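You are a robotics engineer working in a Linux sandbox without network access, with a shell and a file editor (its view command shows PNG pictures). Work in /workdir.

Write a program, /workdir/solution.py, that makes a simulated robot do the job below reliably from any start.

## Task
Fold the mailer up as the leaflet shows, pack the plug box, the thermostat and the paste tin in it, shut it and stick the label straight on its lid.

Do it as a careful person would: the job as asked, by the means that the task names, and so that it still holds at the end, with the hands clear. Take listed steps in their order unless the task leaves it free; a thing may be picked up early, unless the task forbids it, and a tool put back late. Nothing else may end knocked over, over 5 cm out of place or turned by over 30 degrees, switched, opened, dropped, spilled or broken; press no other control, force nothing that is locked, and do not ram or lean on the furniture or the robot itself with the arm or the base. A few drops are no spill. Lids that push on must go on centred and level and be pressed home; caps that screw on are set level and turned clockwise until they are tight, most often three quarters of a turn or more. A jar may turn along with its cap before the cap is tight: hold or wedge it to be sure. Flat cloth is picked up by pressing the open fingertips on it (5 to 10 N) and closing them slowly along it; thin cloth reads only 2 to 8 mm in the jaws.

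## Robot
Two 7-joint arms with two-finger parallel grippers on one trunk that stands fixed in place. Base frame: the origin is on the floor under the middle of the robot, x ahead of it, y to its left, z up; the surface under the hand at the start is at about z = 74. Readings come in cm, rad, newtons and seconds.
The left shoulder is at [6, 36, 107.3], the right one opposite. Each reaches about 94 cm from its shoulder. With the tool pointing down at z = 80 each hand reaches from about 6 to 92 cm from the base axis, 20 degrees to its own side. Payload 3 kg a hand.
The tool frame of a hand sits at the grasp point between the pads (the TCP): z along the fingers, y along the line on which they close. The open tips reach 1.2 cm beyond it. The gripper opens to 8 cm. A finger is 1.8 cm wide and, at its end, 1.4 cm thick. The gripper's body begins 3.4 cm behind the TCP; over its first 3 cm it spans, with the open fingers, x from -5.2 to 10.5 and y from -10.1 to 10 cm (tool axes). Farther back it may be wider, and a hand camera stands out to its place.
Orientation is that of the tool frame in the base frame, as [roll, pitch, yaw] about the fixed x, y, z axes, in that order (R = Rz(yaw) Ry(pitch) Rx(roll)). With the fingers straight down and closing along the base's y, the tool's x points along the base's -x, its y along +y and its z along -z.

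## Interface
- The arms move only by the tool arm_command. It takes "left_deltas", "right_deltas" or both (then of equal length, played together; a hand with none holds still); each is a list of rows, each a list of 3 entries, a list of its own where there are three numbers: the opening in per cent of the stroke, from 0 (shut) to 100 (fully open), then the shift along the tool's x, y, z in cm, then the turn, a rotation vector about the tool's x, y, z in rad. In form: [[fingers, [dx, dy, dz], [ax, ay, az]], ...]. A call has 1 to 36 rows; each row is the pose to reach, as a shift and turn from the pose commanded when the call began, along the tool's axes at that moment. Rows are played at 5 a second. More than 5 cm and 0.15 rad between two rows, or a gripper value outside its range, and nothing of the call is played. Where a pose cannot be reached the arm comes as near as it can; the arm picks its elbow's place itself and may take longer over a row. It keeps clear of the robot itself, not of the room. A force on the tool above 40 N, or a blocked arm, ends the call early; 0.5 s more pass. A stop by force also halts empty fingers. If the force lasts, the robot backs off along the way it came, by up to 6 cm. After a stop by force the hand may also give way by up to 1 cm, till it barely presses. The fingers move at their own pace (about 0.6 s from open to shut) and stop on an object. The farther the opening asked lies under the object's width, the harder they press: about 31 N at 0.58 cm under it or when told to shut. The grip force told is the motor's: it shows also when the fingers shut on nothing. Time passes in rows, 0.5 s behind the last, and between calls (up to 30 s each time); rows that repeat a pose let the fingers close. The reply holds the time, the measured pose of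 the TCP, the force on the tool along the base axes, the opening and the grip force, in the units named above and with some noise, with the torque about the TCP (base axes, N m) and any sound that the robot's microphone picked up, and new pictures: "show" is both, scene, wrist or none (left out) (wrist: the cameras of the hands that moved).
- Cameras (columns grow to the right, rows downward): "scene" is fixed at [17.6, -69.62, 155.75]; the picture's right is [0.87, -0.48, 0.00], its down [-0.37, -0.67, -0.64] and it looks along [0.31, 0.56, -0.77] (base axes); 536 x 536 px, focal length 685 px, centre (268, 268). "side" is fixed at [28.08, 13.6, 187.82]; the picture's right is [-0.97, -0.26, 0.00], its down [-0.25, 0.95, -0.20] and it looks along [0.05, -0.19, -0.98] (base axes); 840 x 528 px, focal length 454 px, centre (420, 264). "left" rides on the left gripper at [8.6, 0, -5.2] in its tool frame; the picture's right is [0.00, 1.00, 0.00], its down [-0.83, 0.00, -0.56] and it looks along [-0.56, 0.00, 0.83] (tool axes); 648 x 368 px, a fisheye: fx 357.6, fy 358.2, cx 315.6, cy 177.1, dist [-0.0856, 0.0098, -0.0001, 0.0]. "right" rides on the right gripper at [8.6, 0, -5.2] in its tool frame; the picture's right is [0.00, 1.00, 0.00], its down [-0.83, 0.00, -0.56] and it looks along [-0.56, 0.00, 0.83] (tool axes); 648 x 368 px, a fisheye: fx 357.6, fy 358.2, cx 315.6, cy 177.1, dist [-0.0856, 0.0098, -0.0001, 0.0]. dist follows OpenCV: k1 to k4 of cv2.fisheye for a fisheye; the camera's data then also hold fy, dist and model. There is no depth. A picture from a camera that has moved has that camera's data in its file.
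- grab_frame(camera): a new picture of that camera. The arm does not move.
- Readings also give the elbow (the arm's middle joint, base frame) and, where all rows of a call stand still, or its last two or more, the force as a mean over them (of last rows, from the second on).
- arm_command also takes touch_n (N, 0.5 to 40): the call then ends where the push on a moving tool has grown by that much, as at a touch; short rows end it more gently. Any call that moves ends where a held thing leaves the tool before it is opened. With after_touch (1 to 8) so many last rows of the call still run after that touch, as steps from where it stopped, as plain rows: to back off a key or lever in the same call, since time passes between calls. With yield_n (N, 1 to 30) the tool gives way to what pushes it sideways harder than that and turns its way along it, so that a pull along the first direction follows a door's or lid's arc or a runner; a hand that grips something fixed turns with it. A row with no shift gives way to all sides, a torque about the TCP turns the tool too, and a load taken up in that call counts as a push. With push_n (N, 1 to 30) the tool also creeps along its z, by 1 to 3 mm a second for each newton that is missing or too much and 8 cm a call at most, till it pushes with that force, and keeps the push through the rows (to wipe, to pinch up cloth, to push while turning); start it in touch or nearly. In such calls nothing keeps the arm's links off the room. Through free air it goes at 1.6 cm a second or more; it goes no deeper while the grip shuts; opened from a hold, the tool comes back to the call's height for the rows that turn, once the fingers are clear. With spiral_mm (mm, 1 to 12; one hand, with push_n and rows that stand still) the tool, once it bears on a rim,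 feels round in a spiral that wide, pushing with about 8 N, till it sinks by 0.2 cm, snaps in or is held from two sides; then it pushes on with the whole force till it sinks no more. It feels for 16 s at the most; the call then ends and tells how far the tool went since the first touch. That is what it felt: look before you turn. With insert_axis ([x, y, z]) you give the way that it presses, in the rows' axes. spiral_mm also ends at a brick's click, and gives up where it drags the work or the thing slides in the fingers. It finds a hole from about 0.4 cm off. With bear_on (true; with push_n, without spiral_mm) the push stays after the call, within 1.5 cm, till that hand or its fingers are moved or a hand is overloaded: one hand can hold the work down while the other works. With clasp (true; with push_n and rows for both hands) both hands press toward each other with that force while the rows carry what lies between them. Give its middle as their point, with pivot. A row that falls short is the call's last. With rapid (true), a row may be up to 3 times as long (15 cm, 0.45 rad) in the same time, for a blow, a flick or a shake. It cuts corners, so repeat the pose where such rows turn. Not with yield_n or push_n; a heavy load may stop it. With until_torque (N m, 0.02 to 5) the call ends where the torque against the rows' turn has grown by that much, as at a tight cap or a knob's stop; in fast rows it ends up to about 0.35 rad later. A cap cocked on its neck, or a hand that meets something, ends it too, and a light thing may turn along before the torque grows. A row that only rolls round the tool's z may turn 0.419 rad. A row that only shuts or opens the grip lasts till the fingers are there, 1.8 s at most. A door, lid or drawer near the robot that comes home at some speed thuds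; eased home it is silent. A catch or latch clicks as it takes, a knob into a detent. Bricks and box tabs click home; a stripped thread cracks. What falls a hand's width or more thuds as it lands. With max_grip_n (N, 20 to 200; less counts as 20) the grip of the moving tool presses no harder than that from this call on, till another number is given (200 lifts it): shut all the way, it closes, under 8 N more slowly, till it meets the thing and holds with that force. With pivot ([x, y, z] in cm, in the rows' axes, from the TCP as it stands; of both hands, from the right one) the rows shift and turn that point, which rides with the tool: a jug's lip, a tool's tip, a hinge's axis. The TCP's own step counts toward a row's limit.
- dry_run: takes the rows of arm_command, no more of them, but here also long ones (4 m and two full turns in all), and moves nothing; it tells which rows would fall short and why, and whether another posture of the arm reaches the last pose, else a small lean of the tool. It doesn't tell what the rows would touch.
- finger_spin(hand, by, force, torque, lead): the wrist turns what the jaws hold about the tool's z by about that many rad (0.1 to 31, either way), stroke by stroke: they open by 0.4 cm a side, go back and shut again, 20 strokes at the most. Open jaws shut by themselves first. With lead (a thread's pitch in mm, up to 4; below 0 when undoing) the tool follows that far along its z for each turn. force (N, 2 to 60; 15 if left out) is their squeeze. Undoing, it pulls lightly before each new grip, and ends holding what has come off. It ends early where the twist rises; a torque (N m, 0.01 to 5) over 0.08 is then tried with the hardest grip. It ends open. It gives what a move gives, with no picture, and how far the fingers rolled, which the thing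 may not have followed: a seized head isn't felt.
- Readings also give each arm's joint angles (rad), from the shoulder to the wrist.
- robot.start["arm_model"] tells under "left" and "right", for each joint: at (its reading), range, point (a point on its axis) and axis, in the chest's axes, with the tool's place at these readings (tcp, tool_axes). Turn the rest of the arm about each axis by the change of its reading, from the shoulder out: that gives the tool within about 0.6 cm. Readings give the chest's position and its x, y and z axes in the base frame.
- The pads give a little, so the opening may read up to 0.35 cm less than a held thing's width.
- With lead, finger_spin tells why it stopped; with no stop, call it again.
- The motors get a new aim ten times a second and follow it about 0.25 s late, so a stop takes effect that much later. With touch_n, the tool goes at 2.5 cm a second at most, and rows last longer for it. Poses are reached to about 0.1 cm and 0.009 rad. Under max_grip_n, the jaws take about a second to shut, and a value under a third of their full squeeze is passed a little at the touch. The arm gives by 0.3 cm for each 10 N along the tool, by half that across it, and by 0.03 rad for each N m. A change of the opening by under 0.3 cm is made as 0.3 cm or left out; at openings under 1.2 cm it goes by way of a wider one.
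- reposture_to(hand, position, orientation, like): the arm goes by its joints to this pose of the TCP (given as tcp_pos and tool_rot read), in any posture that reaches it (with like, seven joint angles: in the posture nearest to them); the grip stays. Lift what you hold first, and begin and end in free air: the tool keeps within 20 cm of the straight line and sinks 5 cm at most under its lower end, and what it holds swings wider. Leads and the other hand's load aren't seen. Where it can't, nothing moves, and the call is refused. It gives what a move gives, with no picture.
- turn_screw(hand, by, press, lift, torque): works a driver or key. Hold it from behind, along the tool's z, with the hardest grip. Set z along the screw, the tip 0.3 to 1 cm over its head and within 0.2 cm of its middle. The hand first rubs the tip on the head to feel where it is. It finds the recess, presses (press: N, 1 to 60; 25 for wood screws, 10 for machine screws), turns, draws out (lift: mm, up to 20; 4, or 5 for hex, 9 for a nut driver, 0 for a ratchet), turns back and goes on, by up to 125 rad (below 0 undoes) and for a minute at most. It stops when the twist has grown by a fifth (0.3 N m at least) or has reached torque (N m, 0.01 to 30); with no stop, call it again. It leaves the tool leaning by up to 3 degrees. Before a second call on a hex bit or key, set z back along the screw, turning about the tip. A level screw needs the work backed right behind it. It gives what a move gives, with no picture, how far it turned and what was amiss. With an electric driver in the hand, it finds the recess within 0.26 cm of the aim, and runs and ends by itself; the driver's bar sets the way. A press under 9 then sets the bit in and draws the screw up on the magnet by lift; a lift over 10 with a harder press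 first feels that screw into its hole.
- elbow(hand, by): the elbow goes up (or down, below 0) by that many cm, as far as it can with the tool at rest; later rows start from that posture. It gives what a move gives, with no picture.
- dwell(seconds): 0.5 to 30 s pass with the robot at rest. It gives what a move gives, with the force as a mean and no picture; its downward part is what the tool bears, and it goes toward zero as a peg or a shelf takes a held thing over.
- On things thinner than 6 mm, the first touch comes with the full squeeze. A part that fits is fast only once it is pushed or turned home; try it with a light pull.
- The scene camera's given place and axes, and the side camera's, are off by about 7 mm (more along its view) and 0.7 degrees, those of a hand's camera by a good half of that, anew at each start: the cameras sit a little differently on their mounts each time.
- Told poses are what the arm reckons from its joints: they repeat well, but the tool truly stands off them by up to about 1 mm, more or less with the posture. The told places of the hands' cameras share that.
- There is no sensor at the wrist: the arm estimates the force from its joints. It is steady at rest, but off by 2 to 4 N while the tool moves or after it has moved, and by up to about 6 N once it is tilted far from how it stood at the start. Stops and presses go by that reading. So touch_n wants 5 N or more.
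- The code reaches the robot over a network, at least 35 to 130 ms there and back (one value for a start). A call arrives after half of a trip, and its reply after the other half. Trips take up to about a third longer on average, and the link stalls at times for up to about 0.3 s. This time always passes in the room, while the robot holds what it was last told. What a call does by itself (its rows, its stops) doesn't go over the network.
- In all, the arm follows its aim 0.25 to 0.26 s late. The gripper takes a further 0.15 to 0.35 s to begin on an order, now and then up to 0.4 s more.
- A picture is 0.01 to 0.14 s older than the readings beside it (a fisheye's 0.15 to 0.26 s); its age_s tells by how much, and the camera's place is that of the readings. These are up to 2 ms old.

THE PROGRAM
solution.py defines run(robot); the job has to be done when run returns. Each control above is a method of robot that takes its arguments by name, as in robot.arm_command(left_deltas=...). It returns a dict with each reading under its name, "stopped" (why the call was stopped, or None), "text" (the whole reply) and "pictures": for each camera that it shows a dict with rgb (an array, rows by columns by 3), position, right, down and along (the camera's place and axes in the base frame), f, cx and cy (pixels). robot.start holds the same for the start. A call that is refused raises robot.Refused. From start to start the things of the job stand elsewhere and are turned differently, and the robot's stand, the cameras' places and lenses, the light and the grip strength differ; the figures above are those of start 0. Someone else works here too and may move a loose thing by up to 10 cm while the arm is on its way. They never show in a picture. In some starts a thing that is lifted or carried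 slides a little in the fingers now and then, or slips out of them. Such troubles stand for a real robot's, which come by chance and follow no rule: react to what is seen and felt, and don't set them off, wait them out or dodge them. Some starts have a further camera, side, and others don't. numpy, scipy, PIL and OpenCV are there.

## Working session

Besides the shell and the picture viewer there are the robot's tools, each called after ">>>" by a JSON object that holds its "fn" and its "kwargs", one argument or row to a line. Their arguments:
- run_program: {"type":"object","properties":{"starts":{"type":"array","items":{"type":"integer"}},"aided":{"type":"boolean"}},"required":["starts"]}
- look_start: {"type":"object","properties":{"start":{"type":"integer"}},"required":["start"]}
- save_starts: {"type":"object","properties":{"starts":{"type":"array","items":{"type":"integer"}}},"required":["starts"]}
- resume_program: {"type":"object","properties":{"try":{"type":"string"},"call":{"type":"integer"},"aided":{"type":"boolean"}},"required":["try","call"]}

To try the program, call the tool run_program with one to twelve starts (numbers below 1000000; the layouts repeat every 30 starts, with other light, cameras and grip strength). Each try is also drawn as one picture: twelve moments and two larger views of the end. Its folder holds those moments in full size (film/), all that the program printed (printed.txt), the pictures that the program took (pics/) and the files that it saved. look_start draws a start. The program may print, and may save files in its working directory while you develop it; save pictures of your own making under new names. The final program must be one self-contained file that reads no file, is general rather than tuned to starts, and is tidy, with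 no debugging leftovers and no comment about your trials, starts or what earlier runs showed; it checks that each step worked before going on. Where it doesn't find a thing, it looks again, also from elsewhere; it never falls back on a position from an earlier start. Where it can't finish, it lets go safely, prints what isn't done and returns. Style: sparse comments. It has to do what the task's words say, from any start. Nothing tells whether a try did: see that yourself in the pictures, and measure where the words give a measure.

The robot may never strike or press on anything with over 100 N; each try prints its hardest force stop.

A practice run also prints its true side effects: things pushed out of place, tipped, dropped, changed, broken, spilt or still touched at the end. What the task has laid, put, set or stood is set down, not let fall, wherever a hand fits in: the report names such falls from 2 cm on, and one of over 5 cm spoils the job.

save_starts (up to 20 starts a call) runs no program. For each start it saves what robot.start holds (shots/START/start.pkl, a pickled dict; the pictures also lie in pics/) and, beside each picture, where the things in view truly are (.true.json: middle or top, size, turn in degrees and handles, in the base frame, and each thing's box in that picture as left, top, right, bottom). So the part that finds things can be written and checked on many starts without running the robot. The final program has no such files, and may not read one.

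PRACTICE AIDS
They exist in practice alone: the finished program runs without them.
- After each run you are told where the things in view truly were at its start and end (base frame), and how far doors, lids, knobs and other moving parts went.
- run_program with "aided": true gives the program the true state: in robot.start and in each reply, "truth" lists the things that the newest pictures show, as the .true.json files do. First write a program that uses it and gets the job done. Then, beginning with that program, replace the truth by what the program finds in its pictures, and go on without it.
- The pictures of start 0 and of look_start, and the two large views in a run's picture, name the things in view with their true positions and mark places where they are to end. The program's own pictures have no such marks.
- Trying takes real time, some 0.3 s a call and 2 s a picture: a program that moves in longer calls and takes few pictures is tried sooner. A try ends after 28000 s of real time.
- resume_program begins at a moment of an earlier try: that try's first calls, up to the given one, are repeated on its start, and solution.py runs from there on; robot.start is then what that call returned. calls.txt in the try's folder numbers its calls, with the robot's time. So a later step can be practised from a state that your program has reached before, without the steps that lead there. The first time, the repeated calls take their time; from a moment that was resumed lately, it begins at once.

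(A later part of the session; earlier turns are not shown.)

>>> {"fn": "resume_program", "kwargs": {
  "try": "030_start15",
  "call": 26,
  "aided": true
}}

```text
start 15: the program crashed; ended at 102 s after 30 calls; force stops 1, the hardest at 40 N; side effects: order box right back ear is still touched; picture: runs/089_start15/film.png
truly, at the start (base frame, cm): mailer middle [54.0, -5.3, 74.1], turned -83.0 degrees; plug box middle [47.8, 32.7, 74.9], turned -22.0 degrees; mailer inside top [54.4, -5.3, 74.3], turned -83.0 degrees; thermostat middle [82.0, 23.6, 76.2], turned 160.0 degrees; paste tin middle [58.5, 25.8, 75.2], turned 167.0 degrees; label middle [64.7, -35.7, 81.5], turned -121.0 degrees; label feeder middle [66.9, -37.0, 77.7], turned -121.0 degrees; mailer left inner wall middle [51.6, 14.3, 74.1], turned to 0.0 degrees (shut 90.0, open 0.0); mailer right inner wall middle [56.4, -24.9, 74.1], turned to 0.0 degrees (shut 90.0, open 0.0); mailer right wall top middle [56.0, -21.4, 74.1], turned to 0.0 degrees (shut 90.0, open 0.0); mailer right outer wall middle [55.5, -17.8, 74.1], turned to 0.0 degrees (shut 90.0, open 0.0); mailer right back ear middle [64.6, -15.9, 74.1], turned to 0.0 degrees (shut 90.0, open 0.0); mailer left wall top middle [52.1, 10.8, 74.1], turned to 0.0 degrees (shut 90.0, open 0.0); mailer left outer wall middle [52.5, 7.2, 74.1], turned to 0.0 degrees (shut 90.0, open 0.0); mailer right front ear middle [46.2, -18.1, 74.1], turned to -0.0 degrees (shut 90.0, open 0.0); mailer right lid wing middle [73.9, -13.6, 74.1], turned to 0.0 degrees (shut 90.0, open 0.0)
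truly, at the end (base frame, cm): mailer middle [54.3, 12.4, 74.2], turned -97.0 degrees; plug box middle [46.0, 54.0, 74.9], turned 0.0 degrees; mailer inside top [54.7, 12.4, 74.3], turned -97.0 degrees; thermostat middle [66.0, 54.0, 76.2], turned 160.0 degrees; paste tin middle [57.0, 54.0, 75.2], turned 167.0 degrees; label middle [64.7, -35.7, 81.5], turned -121.0 degrees; mailer left front ear middle [46.5, 25.2, 74.2], turned to 0.1 degrees (shut 90.0, open 0.0); mailer right back ear middle [62.1, -0.4, 74.2], turned to 0.6 degrees (shut 90.0, open 0.0); mailer right wall top middle [52.3, -3.6, 74.2], turned to 0.1 degrees (shut 90.0, open 0.0); mailer right outer wall middle [52.7, -0.1, 74.2], turned to 0.0 degrees (shut 90.0, open 0.0); mailer left wall top middle [56.3, 28.5, 74.2], turned to 0.4 degrees (shut 90.0, open 0.0); mailer right inner wall middle [51.9, -7.1, 74.2], turned to 0.0 degrees (shut 90.0, open 0.0); mailer left outer wall middle [55.9, 24.9, 74.2], turned to -0.1 degrees (shut 90.0, open 0.0); mailer left inner wall middle [56.7, 32.0, 74.2], turned to 0.0 degrees (shut 90.0, open 0.0); mailer right lid wing middle [71.6, -0.4, 74.2], turned to 0.0 degrees (shut 90.0, open 0.0); mailer front wall middle [45.0, 13.6, 74.2], turned to 0.0 degrees (shut 90.0, open 0.0)
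truly, parts that move: mailer left inner wall turns from 90 (shut) to 0 (open) degrees: 0 at the start, 0 to 0 on the way, 0 at the end; mailer right inner wall turns from 90 (shut) to 0 (open) degrees: 0 at the start, 0 to 0 on the way, 0 at the end; mailer right wall top turns from 90 (shut) to 0 (open) degrees: 0 at the start, 0 to 0.1 on the way, 0.1 at the end; mailer right outer wall turns from 90 (shut) to 0 (open) degrees: 0 at the start, 0 to 0 on the way, 0 at the end; mailer right back ear turns from 90 (shut) to 0 (open) degrees: 0 at the start, 0 to 0.7 on the way, 0.6 at the end; mailer left wall top turns from 90 (shut) to 0 (open) degrees: 0 at the start, 0 to 0.4 on the way, 0.4 at the end; mailer left outer wall turns from 90 (shut) to 0 (open) degrees: 0 at the start, -0.1 to 0 on the way, -0.1 at the end; mailer right front ear turns from 90 (shut) to 0 (open) degrees: -0 at the start, -0 to -0 on the way, 0 at the end
start: box [54.  -5.3] -83.1 z-0.05 t0 | | r [  3.94 -13.35  17.15] F[-1 -2  1] w0.00
[ 1.8 -2.5  6.9] [-2.3 -2.4  8.5]
[54.  8.] -83.0
pressed: box [54.4  6.5] -83.7 z0.05 t0 |
[-3.   0.1  1.4] [-0.3  0.1  5. ]
[54. 12.] -123.00000000000001
pressed: box [54.4  9.8] -105.7 z0.05 t0 |
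[2.1 2.  7.9] [0.9 4.8 7.8]
[52.  6.] -90.0
pressed: box [52.2  6.4] -91.1 z-0.05 t0 |
caged: box [52.2  6.4] -91.1 z-0.05 t0 | | l [-15.82  -7.72   1.27] F[ 0 -2  0] w0.00 | r [15.71  7.78  1.28] F[ 0 -1  1] w0.00
[54. 12.] -83.0
moved: box [53.8 12. ] -83.7 z0.05 t0 | | l [-15.67  -7.67   1.28] F[ 1 -1  0] w0.00 | r [15.68  8.11  1.24] F[-1 -3  2] w0.00
Traceback (most recent call last):
  File "solution.py", line 1018, in run
    rig.play({h: [(W @ C[h], 0) for W in way] for h in HANDS}); B = goal; print(goal[:2, 3], yaw_of(goal)); J.sync('moved')
    ~~~~~~~~^^^^^^^^^^^^^^^^^^^^^^^^^^^^^^^^^^^^^^^^^^^^^^^^^^
  File "solution.py", line 944, in _heard
    try: return _play(self, *a, **k)
                ~~~~~^^^^^^^^^^^^^^^
  File "solution.py", line 355, in play
    raise Stopped(self.reply['stopped'] or short)
<run_path>.Stopped: stopped in row 7 (left hand): the force on the tool passed its limit at 40 N (the readings are from after the stop); the commanded pose is now the measured one
```

```bash
cd /workdir; ls; wc -l src/* dev/*
```

```text
bak
dev
log.pkl
mk
pics
runs
shots
solution.py
src
start0
   265 src/a_core.py
   173 src/b_rig.py
   495 src/d_job.py
    64 dev/aid.py
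    99 dev/base.py
    61 dev/chk.py
    17 dev/e1.py
    32 dev/e2.py
    23 dev/e3.py
    29 dev/e4.py
    41 dev/e5.py
    33 dev/e6.py
    32 dev/e7.py
    35 dev/e8.py
    41 dev/e9.py
     1 dev/env.sh
    41 dev/f1.py
    27 dev/f2.py
    25 dev/f3.py
    22 dev/f4.py
    17 dev/f5.py
    23 dev/g1.py
    12 dev/g2.py
     4 dev/g3.py
    13 dev/g4.py
    18 dev/g5.py
    21 dev/g6.py
    12 dev/gap.py
    26 dev/geo.py
    10 dev/h1.py
     6 dev/h10.py
    11 dev/h2.py
    11 dev/h3.py
    10 dev/h4.py
     8 dev/h5.py
    10 dev/h6.py
    17 dev/h7.py
    13 dev/h8.py
    10 dev/h9.py
    25 dev/l1.py
    46 dev/l2.py
    44 dev/l3.py
     8 dev/lab.py
    24 dev/layouts.py
    21 dev/m1.py
    75 dev/mock.py
    87 dev/old_straddle.txt
    12 dev/s1.py
    10 dev/s2.py
    18 dev/s3.py
     5 dev/s4.py
    10 dev/sheet.py
    64 dev/srch.py
     5 dev/t1.py
    14 dev/t2.py
    16 dev/t3.py
  2292 total
```

```bash
cd /workdir; cat src/a_core.py src/b_rig.py
```

```text
"""Folds a roll-end mailer, packs it, shuts it and labels it. Lengths in cm, fold angles in degrees."""
import re

import cv2
import numpy as np
from scipy.optimize import least_squares
from scipy.spatial.transform import Rotation

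TABLE = 74.0
TIP = 1.22
HANDS = ('left', 'right')
OTHER = {'left': 'right', 'right': 'left'}
SIDE = {'left': -1, 'right': 1}
EX, EY, EZ = np.eye(3)


class Failed(Exception):
    pass


# ---------------------------------------------------------------- geometry

def vec(*a):
    return np.array(a, float)


def unit(v):
    return np.asarray(v, float) / np.linalg.norm(v)


def sin(deg):
    return np.sin(np.radians(deg))


def cos(deg):
    return np.cos(np.radians(deg))


def wrap(deg, period=360):
    return (deg + period / 2) % period - period / 2


def span(a, b, step):
    return np.linspace(a, b, max(1, int(np.ceil(abs(b - a) / step))) + 1)


def rotvec(T):
    return Rotation.from_matrix(T[:3, :3]).as_rotvec()


def shift(*p):
    T = np.eye(4)
    T[:3, 3] = np.hstack(p)
    return T


def turn(axis, deg, about=(0, 0, 0)):
    T = np.eye(4)
    T[:3, :3] = cv2.Rodrigues(unit(axis) * np.radians(deg))[0]
    T[:3, 3] = about - T[:3, :3] @ about
    return T


def inv(T):
    out = np.eye(4)
    out[:3, :3] = T[:3, :3].T
    out[:3, 3] = -T[:3, :3].T @ T[:3, 3]
    return out


def apply(T, points):
    return np.asarray(points, float) @ T[:3, :3].T + T[:3, 3]


def on_table(x, y, yaw):
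    return shift(x, y, TABLE) @ turn(EZ, yaw)


def yaw_of(T):
    return np.degrees(np.arctan2(T[1, 0], T[0, 0]))


def tool(point, z, x, at=(0, 0, 0)):
    """The tool pose with these z and x axes that puts its own point `at` on `point`."""
    z = unit(z)
    x = unit(x - z * np.dot(x, z))
    T = np.eye(4)
    T[:3, :3] = np.column_stack([x, np.cross(z, x), z])
    T[:3, 3] = point - T[:3, :3] @ at
    return T


def between(A, B, step=4.0, angle=8.0):
    """Poses on the straight way from A (left out) to B."""
    r, d = rotvec(inv(A) @ B), B[:3, 3] - A[:3, 3]
    n = max(1, int(np.ceil(max(np.linalg.norm(d) / step, np.degrees(np.linalg.norm(r)) / angle) - 1e-6)))
    out = []
    for k in range(1, n + 1):
        T = shift(d * k / n) @ A
        T[:3, :3] = A[:3, :3] @ cv2.Rodrigues(r * k / n)[0]
        out.append(T)
    return out


def mirrored(T, s):
    """A tool pose for the mailer's right side (s = 1) or its mirror image on the left (s = -1)."""
    return np.diag([s, 1, 1, 1.0]) @ T @ np.diag([1, s, 1, 1.0])


# ---------------------------------------------------------------- the mailer
# Its frame: origin on the table under the floor's middle, x along the walls with the ears, y toward the lid.

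CARD = 0.3
HALF_X, HALF_Y, WALL, LID, TUCK = 9.33, 6.15, 6.5, 11.98, 5.87


def _panels():
    def both(half):
        return half + [(-x, y) for x, y in half[::-1]]

    ear = [(9, 6.5), (14.7, 6.5), (14.7, 10.9), (12, 12.35), (9, 12.4)]
    wing = [(8.22, 12.95), (10.3, 13.35), (12.2, 14.6), (13.5, 16.4), (13.9, 18.3), (13.9, 22), (8.22, 23.9)]
    table = {
        'floor': (None, (0, 0), EX, both([(HALF_X, -HALF_Y), (HALF_X, HALF_Y)])),
        'front': ('floor', (0, -HALF_Y), -EX, both([(9, -12.65), (9, -HALF_Y)])),
        'back': ('floor', (0, HALF_Y), EX, both([(9, HALF_Y), (9, 12.65)])),
        'lid': ('back', (0, 12.65), EX, both([(8.22, 12.65), (8.22, 24.63)])),
        'tuck': ('lid', (0, 24.63), EX, both([(7.8, 24.63), (7.8, 28.3), (7.2, 29.8), (5.7, 30.5)])),
    }
    for side, s in SIDE.items():
        for name, parent, x, outline in (
                ('front ear', 'front', 9, [(x, -y) for x, y in ear]),
                ('back ear', 'back', 9, ear),
                ('wing', 'lid', 8.22, wing),
                ('outer', 'floor', HALF_X, [(HALF_X, -6.15), (15.83, -6.15), (15.83, 6.15), (HALF_X, 6.15)]),
                ('top', side + ' outer', 15.83, [(15.83, -6.15), (16.52, -6.15), (16.52, 6.15), (15.83, 6.15)]),
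                ('inner', side + ' top', 16.52, [(16.52, -5.8), (22.9, -5.8), (22.9, 5.8), (16.52, 5.8)])):
            table[f'{side} {name}'] = (parent, (s * x, 0), -s * EY, [(s * x, y) for x, y in outline])
    return {name: (parent, vec(*hinge, CARD / 2), axis, np.array([(x, y, CARD / 2) for x, y in outline]))
            for name, (parent, hinge, axis, outline) in table.items()}


PANELS = _panels()


def panel_frames(folds):
    """For each panel the motion that takes it from the flat blank to its folded place."""
    frames = {None: np.eye(4)}
    for name, (parent, hinge, axis, _) in PANELS.items():
        frames[name] = frames[parent] @ turn(axis, folds.get(name, 0), hinge)
    del frames[None]
    return frames


# ---------------------------------------------------------------- the arms

class Arm:
    """Kinematics of one arm, to tell beforehand which ways it can go."""

    def __init__(self, start, hand):
        model = start['arm_model'][hand]
        chest = shift(start['chest position'])
        chest[:3, :3] = np.array(start['chest axes']).T
        self.q0 = np.array(model['at'])
        self.low, self.high = np.array(model['range']).T
        self.points = apply(chest, model['point'])
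        self.axes = np.array(model['axis']) @ chest[:3, :3].T
        self.tool0 = chest @ shift(model['tcp'])
        self.tool0[:3, :3] = chest[:3, :3] @ np.array(model['tool_axes']).T
        self.inward = SIDE[hand] * np.sign(self.axes[5, 1])

    def forward(self, q):
        T, points, axes = np.eye(4), np.empty((7, 3)), np.empty((7, 3))
        for i in range(7):
            points[i], axes[i] = apply(T, self.points[i]), T[:3, :3] @ self.axes[i]
            T = T @ turn(self.axes[i], np.degrees(q[i] - self.q0[i]), self.points[i])
        return T @ self.tool0, points, axes

    def solve(self, goal, q):
        """Joint angles near q that reach the goal, or None."""
        low, high = self.low + 0.04, self.high - 0.04
        for _ in range(25):
            T, points, axes = self.forward(q)
            error = np.r_[(goal[:3, 3] - T[:3, 3]) / 30, rotvec(goal @ inv(T))]
            if np.abs(error).max() < 0.002:
                return q
            J = np.vstack([np.cross(axes, T[:3, 3] - points).T / 30, axes.T])
            free = np.ones(7)
            for _ in range(2):
                Jf = J * free
                step = Jf.T @ np.linalg.solve(Jf @ Jf.T + 1e-3 * np.eye(6), error)
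                free = free * ~((q + step < low) | (q + step > high))
            q = np.clip(q + step * min(1, 0.3 / (np.abs(step).max() + 1e-9)), low, high)
        return None

    def follow(self, poses, q):
        """Joint angles along a dense way, or None."""
        out = []
        for T in poses:
            q = self.solve(T, q)
            if q is None:
                return None
            out.append(q)
        return out

    def balls(self, q):
        """Spheres (x, y, z, r) round the arm, from the elbow to the flange."""
        T, points, axes = self.forward(q)
        elbow, wrist, cover = points[3], points[4], axes[5] * self.inward
        ahead = unit(np.sign(axes[4] @ (wrist - elbow)) * axes[4])
        out = [(*elbow, 8.5), (*(elbow + points[1]) / 2, 8)]
        out += [(*(wrist - ahead * d), 6.2) for d in (0, 20, 26, 32, 38)]
        out += [(*(wrist - ahead * d + cover * c), 5) for d, c in ((0, 7.5), (7, 8), (14, 6.5), (20, 4))]
        out += [(*apply(T, (0, 0, -d)), 5) for d in (13, 17, 21, 25)]
        return np.array(out)


def hand_boxes(opening):
    """Boxes (low corner, high corner) round the gripper in its tool frame; the fingers come first."""
    g = opening / 25
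    fingers = [((-0.9, g, -0.55), (0.9, g + 1.45, TIP)), ((-1.05, g, -1.5), (1.05, g + 2.05, -0.55)),
               ((-1.05, g, -3.4), (1.05, g + 2.65, -1.5))]
    fingers += [((a[0], -b[1], a[2]), (b[0], -a[1], b[2])) for a, b in fingers]
    return np.array(fingers + [((-2, -10.2, -5), (2, 10.2, -3.4)), ((-3.1, -10.2, -10.4), (3.1, 10.2, -5)),
                               ((-5.2, -1.5, -9), (-2, 1.5, -5.3)), ((7, -1.4, -7.6), (10.5, 1.4, -4)),
                               ((3, -0.7, -9.6), (7.5, 0.7, -6.6))])


def box_points(boxes, gap):
    out = []
    for low, high in boxes:
        grid = np.stack(np.meshgrid(*[span(a, b, gap) for a, b in zip(low, high)]), -1).reshape(-1, 3)
        out.append(grid[((grid == low) | (grid == high)).any(1)])
    return np.vstack(out)


def box_distance(points, boxes):
    """Signed distance of each point from the nearest box."""
    d = np.maximum(boxes[:, 0] - points[:, None], points[:, None] - boxes[:, 1])
    return (np.linalg.norm(np.maximum(d, 0), axis=2) + np.minimum(d.max(2), 0)).min(1)


def leaning(azimuth, lean, spin):
    """The tool's turn when it leans toward that azimuth; at spin 0 its camera is on top."""
    d = vec(cos(azimuth), sin(azimuth), 0)
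    return tool(vec(0, 0, 0), -d * sin(lean) - EZ * cos(lean), -d * cos(lean) + EZ * sin(lean)) @ turn(EZ, spin)


def outer_face(name, gap=0.25):
    outline = PANELS[name][3][:, :2].astype(np.float32)
    grid = np.stack(np.meshgrid(*map(span, outline.min(0), outline.max(0), (gap, gap))), -1).reshape(-1, 2)
    return np.array([(x, y, 0) for x, y in grid if cv2.pointPolygonTest(outline, (float(x), float(y)), True) > -0.01])


FACES = {name: outer_face(name) for name in PANELS}


def against(R, name, point, folds):
    """The tool, turned by R, with its shut fingers just touching a panel's outer face, their tip over that point."""
    F = panel_frames(folds)[name]
    face, fingers = apply(F, FACES[name]), hand_boxes(0)[:6]
    T = shift(apply(F, (*point, -7))) @ R @ shift(0, 0, -TIP)
    for _ in range(16):
        T = shift(F[:3, 2] * box_distance(apply(inv(T), face), fingers).min()) @ T
    return T


# ---------------------------------------------------------------- moving

class Stopped(Failed):
    pass


def upright(T):
    """The nearest pose with the fingers straight down."""
    axis = np.cross(T[:3, 2], -EZ)
    if np.linalg.norm(axis) < 1e-4:
        return T.copy()
    return turn(axis, np.degrees(np.arccos(np.clip(-T[2, 2], -1, 1))), T[:3, 3]) @ T


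def raised(T, z):
    return shift(0, 0, max(0, z - T[2, 3])) @ T


def back_off(T, d):
    return T @ shift(0, 0, -d)


def dense(start, poses, step=4.0, angle=7.5):
    out = [start]
    for T in poses:
        out += between(out[-1], T, step, angle)
    return out[1:]


class Rig:
    """The robot with absolute poses (4 x 4, base frame) in place of its relative rows."""

    def __init__(self, robot):
        self.robot, self.reply = robot, robot.start
        self.arms = {h: Arm(robot.start, h) for h in HANDS}
        self.aim = {h: self.pose(h) for h in HANDS}
        self.strained, self.heard = set(), ''
        self.opening = {h: 100.0 if self.width(h) > 7.5 else 12.5 * self.width(h) for h in HANDS}

    def pose(self, hand):
        T = shift(self.reply[hand + '_tcp_pos'])
        T[:3, :3] = Rotation.from_euler('xyz', self.reply[hand + '_tool_rot']).as_matrix()
        return T

    def joints(self, hand):
        return np.array(self.reply[hand + '_joint angles'])

    def width(self, hand):
        return self.reply[hand + '_grip_width']

    def force(self, hand):
        return np.array(self.reply[hand + '_wrist_force'])

    def picture(self, camera):
        return self.robot.grab_frame(camera=camera)['pictures'][camera]

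    def wait(self, seconds):
        self.reply = self.robot.dwell(seconds=seconds)

    def play(self, rows, **options):
        """Plays rows (pose, opening) of one hand or both, in as few calls as may be."""
        count = max(map(len, rows.values()))
        rows = {h: r + r[-1:] * (count - len(r)) for h, r in rows.items()}
        done = 0
        while done < count:
            local = {h: [(inv(self.aim[h]) @ T, g) for T, g in r[done:done + 36]] for h, r in rows.items()}
            n = min(next((i for i, (D, _) in enumerate(r) if i and np.trace(D) < 1.8), len(r)) for r in local.values())
            deltas = {h + '_deltas': [[float(g), D[:3, 3].tolist(), rotvec(D).tolist()] for D, g in r[:n]]
                      for h, r in local.items()}
            self.reply = self.robot.arm_command(**deltas, **options)
            self.heard += ''.join(re.findall('heard:.*', self.reply['text']))
            relaxed = re.search(r'row (\d+) \((\w+) hand\): the held thing left', self.reply['stopped'] or '')
            if relaxed and self.width(relaxed[2]) > CARD / 2:
                done += min(n, max(1, int(relaxed[1]) - 1))
                self.aim = {h: self.pose(h) for h in HANDS}
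                rows = {h: self.rows(h, r[min(done, count - 1):]) for h, r in rows.items()}
                return self.play(rows, **options)
            done += n
            for h, r in rows.items():
                self.aim[h], self.opening[h] = r[done - 1]
            short = next((line for line in self.reply['text'].splitlines() if 'short' in line), None)
            if 'push_n' in options:
                self.strained |= set(rows)
            if self.reply['stopped'] or short or 'push_n' in options:
                for h in HANDS if self.reply['stopped'] else rows:
                    self.aim[h] = self.pose(h)
            if self.reply['stopped'] or short:
                raise Stopped(self.reply['stopped'] or short)

    def rows(self, hand, way, step=4.0, angle=7.5):
        """A way is a list of poses or of (pose, opening); the opening changes evenly toward each."""
        out = [(self.aim[hand], self.opening[hand])]
        for goal in way:
            T0, g0 = out[-1]
            T, g = goal if isinstance(goal, tuple) else (goal, g0)
            poses = between(T0, T, step, angle)
            out += [(P, g0 + (g - g0) * (k + 1) / len(poses)) for k, P in enumerate(poses)]
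        return out[1:]

    def go(self, hand, way, step=4.0, angle=7.5, **options):
        self.play({hand: self.rows(hand, way, step, angle)}, **options)

    def touch(self, hand, way, step, force=5):
        """Goes along the way till the hand meets something, and tells whether it did."""
        try:
            self.go(hand, way, step, touch_n=force)
        except Stopped as stop:
            if 'changed by' not in str(stop):
                raise
            return True
        return False

    def push(self, hand, way, force, direction, step=4.0, **options):
        self.go(hand, way, step, push_n=force, insert_axis=(direction @ self.aim[hand][:3, :3]).tolist(), **options)

    def insist(self, action):
        """Repeats a move that a brief jolt has stopped."""
        for _ in range(3):
            try:
                return action()
            except Stopped:
                pass
        return action()

    def grip(self, hand, opening, **options):
        self.play({hand: [(self.aim[hand], opening)] * 3}, **options)

    def settle(self, hand, T, tolerance=0.03):
        """Takes out what the arm's own control leaves of the way to a pose."""
        for _ in range(4):
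            error = T[:3, 3] - self.pose(hand)[:3, 3]
            if np.abs(error).max() < tolerance:
                return
            self.go(hand, [shift(np.clip(0.9 * error, -0.3, 0.3)) @ self.aim[hand]], step=0.15)

    def bear(self, hand, force):
        """Presses straight down, and keeps pressing while the other hand works."""
        self.insist(lambda: self.push(hand, [self.aim[hand]] * 10, force, -EZ, bear_on=True))

    def relax(self, hand):
        """Lifts a hand that has pressed: only in free air does its reading tell where the robot is aiming it."""
        if hand in self.strained:
            self.go(hand, [shift(0, 0, 3) @ self.aim[hand]], step=1)
            self.aim[hand] = self.pose(hand)
            self.strained.remove(hand)

    def route(self, hand, way, height, start=None):
        """A way over `height` to the first pose from which the arm can go on through the rest, and its joints."""
        T0, q0 = start or (self.aim[hand], self.joints(hand))
        A, B = upright(raised(T0, height)), upright(raised(way[0], height))
        near = wrap(yaw_of(B) - yaw_of(A))
        for swing in (near, near - 360 * np.sign(near)):
            over = [shift(t * (B[:3, 3] - A[:3, 3])) @ turn(EZ, t * swing, A[:3, 3]) @ A for t in span(0, 1, 0.25)]
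            lead = [raised(T0, min(height, T0[2, 3] + 8))] + over + [raised(way[0], min(height, way[0][2, 3] + 8)), way[0]]
            joints = self.arms[hand].follow(dense(T0, lead + list(way[1:]), 8, 15), q0)
            if joints is not None:
                return lead, joints
        return None

    def travel(self, hand, way, height, opening=None):
        """Goes to the first pose of a way, in a posture that suits the rest of it."""
        self.relax(hand)
        found = self.route(hand, way, height)
        if found is None:
            raise Failed(f'the {hand} arm cannot reach there')
        lead = found[0]
        self.go(hand, lead[:1] + [(T, self.opening[hand] if opening is None else opening) for T in lead[1:]], step=4.8)

    def rest(self, hand):
        """Takes a hand up and out of the other's way."""
        self.travel(hand, [tool(vec(42, -42 * SIDE[hand], TABLE + 34), -EZ, -EX)], TABLE + 30)
```

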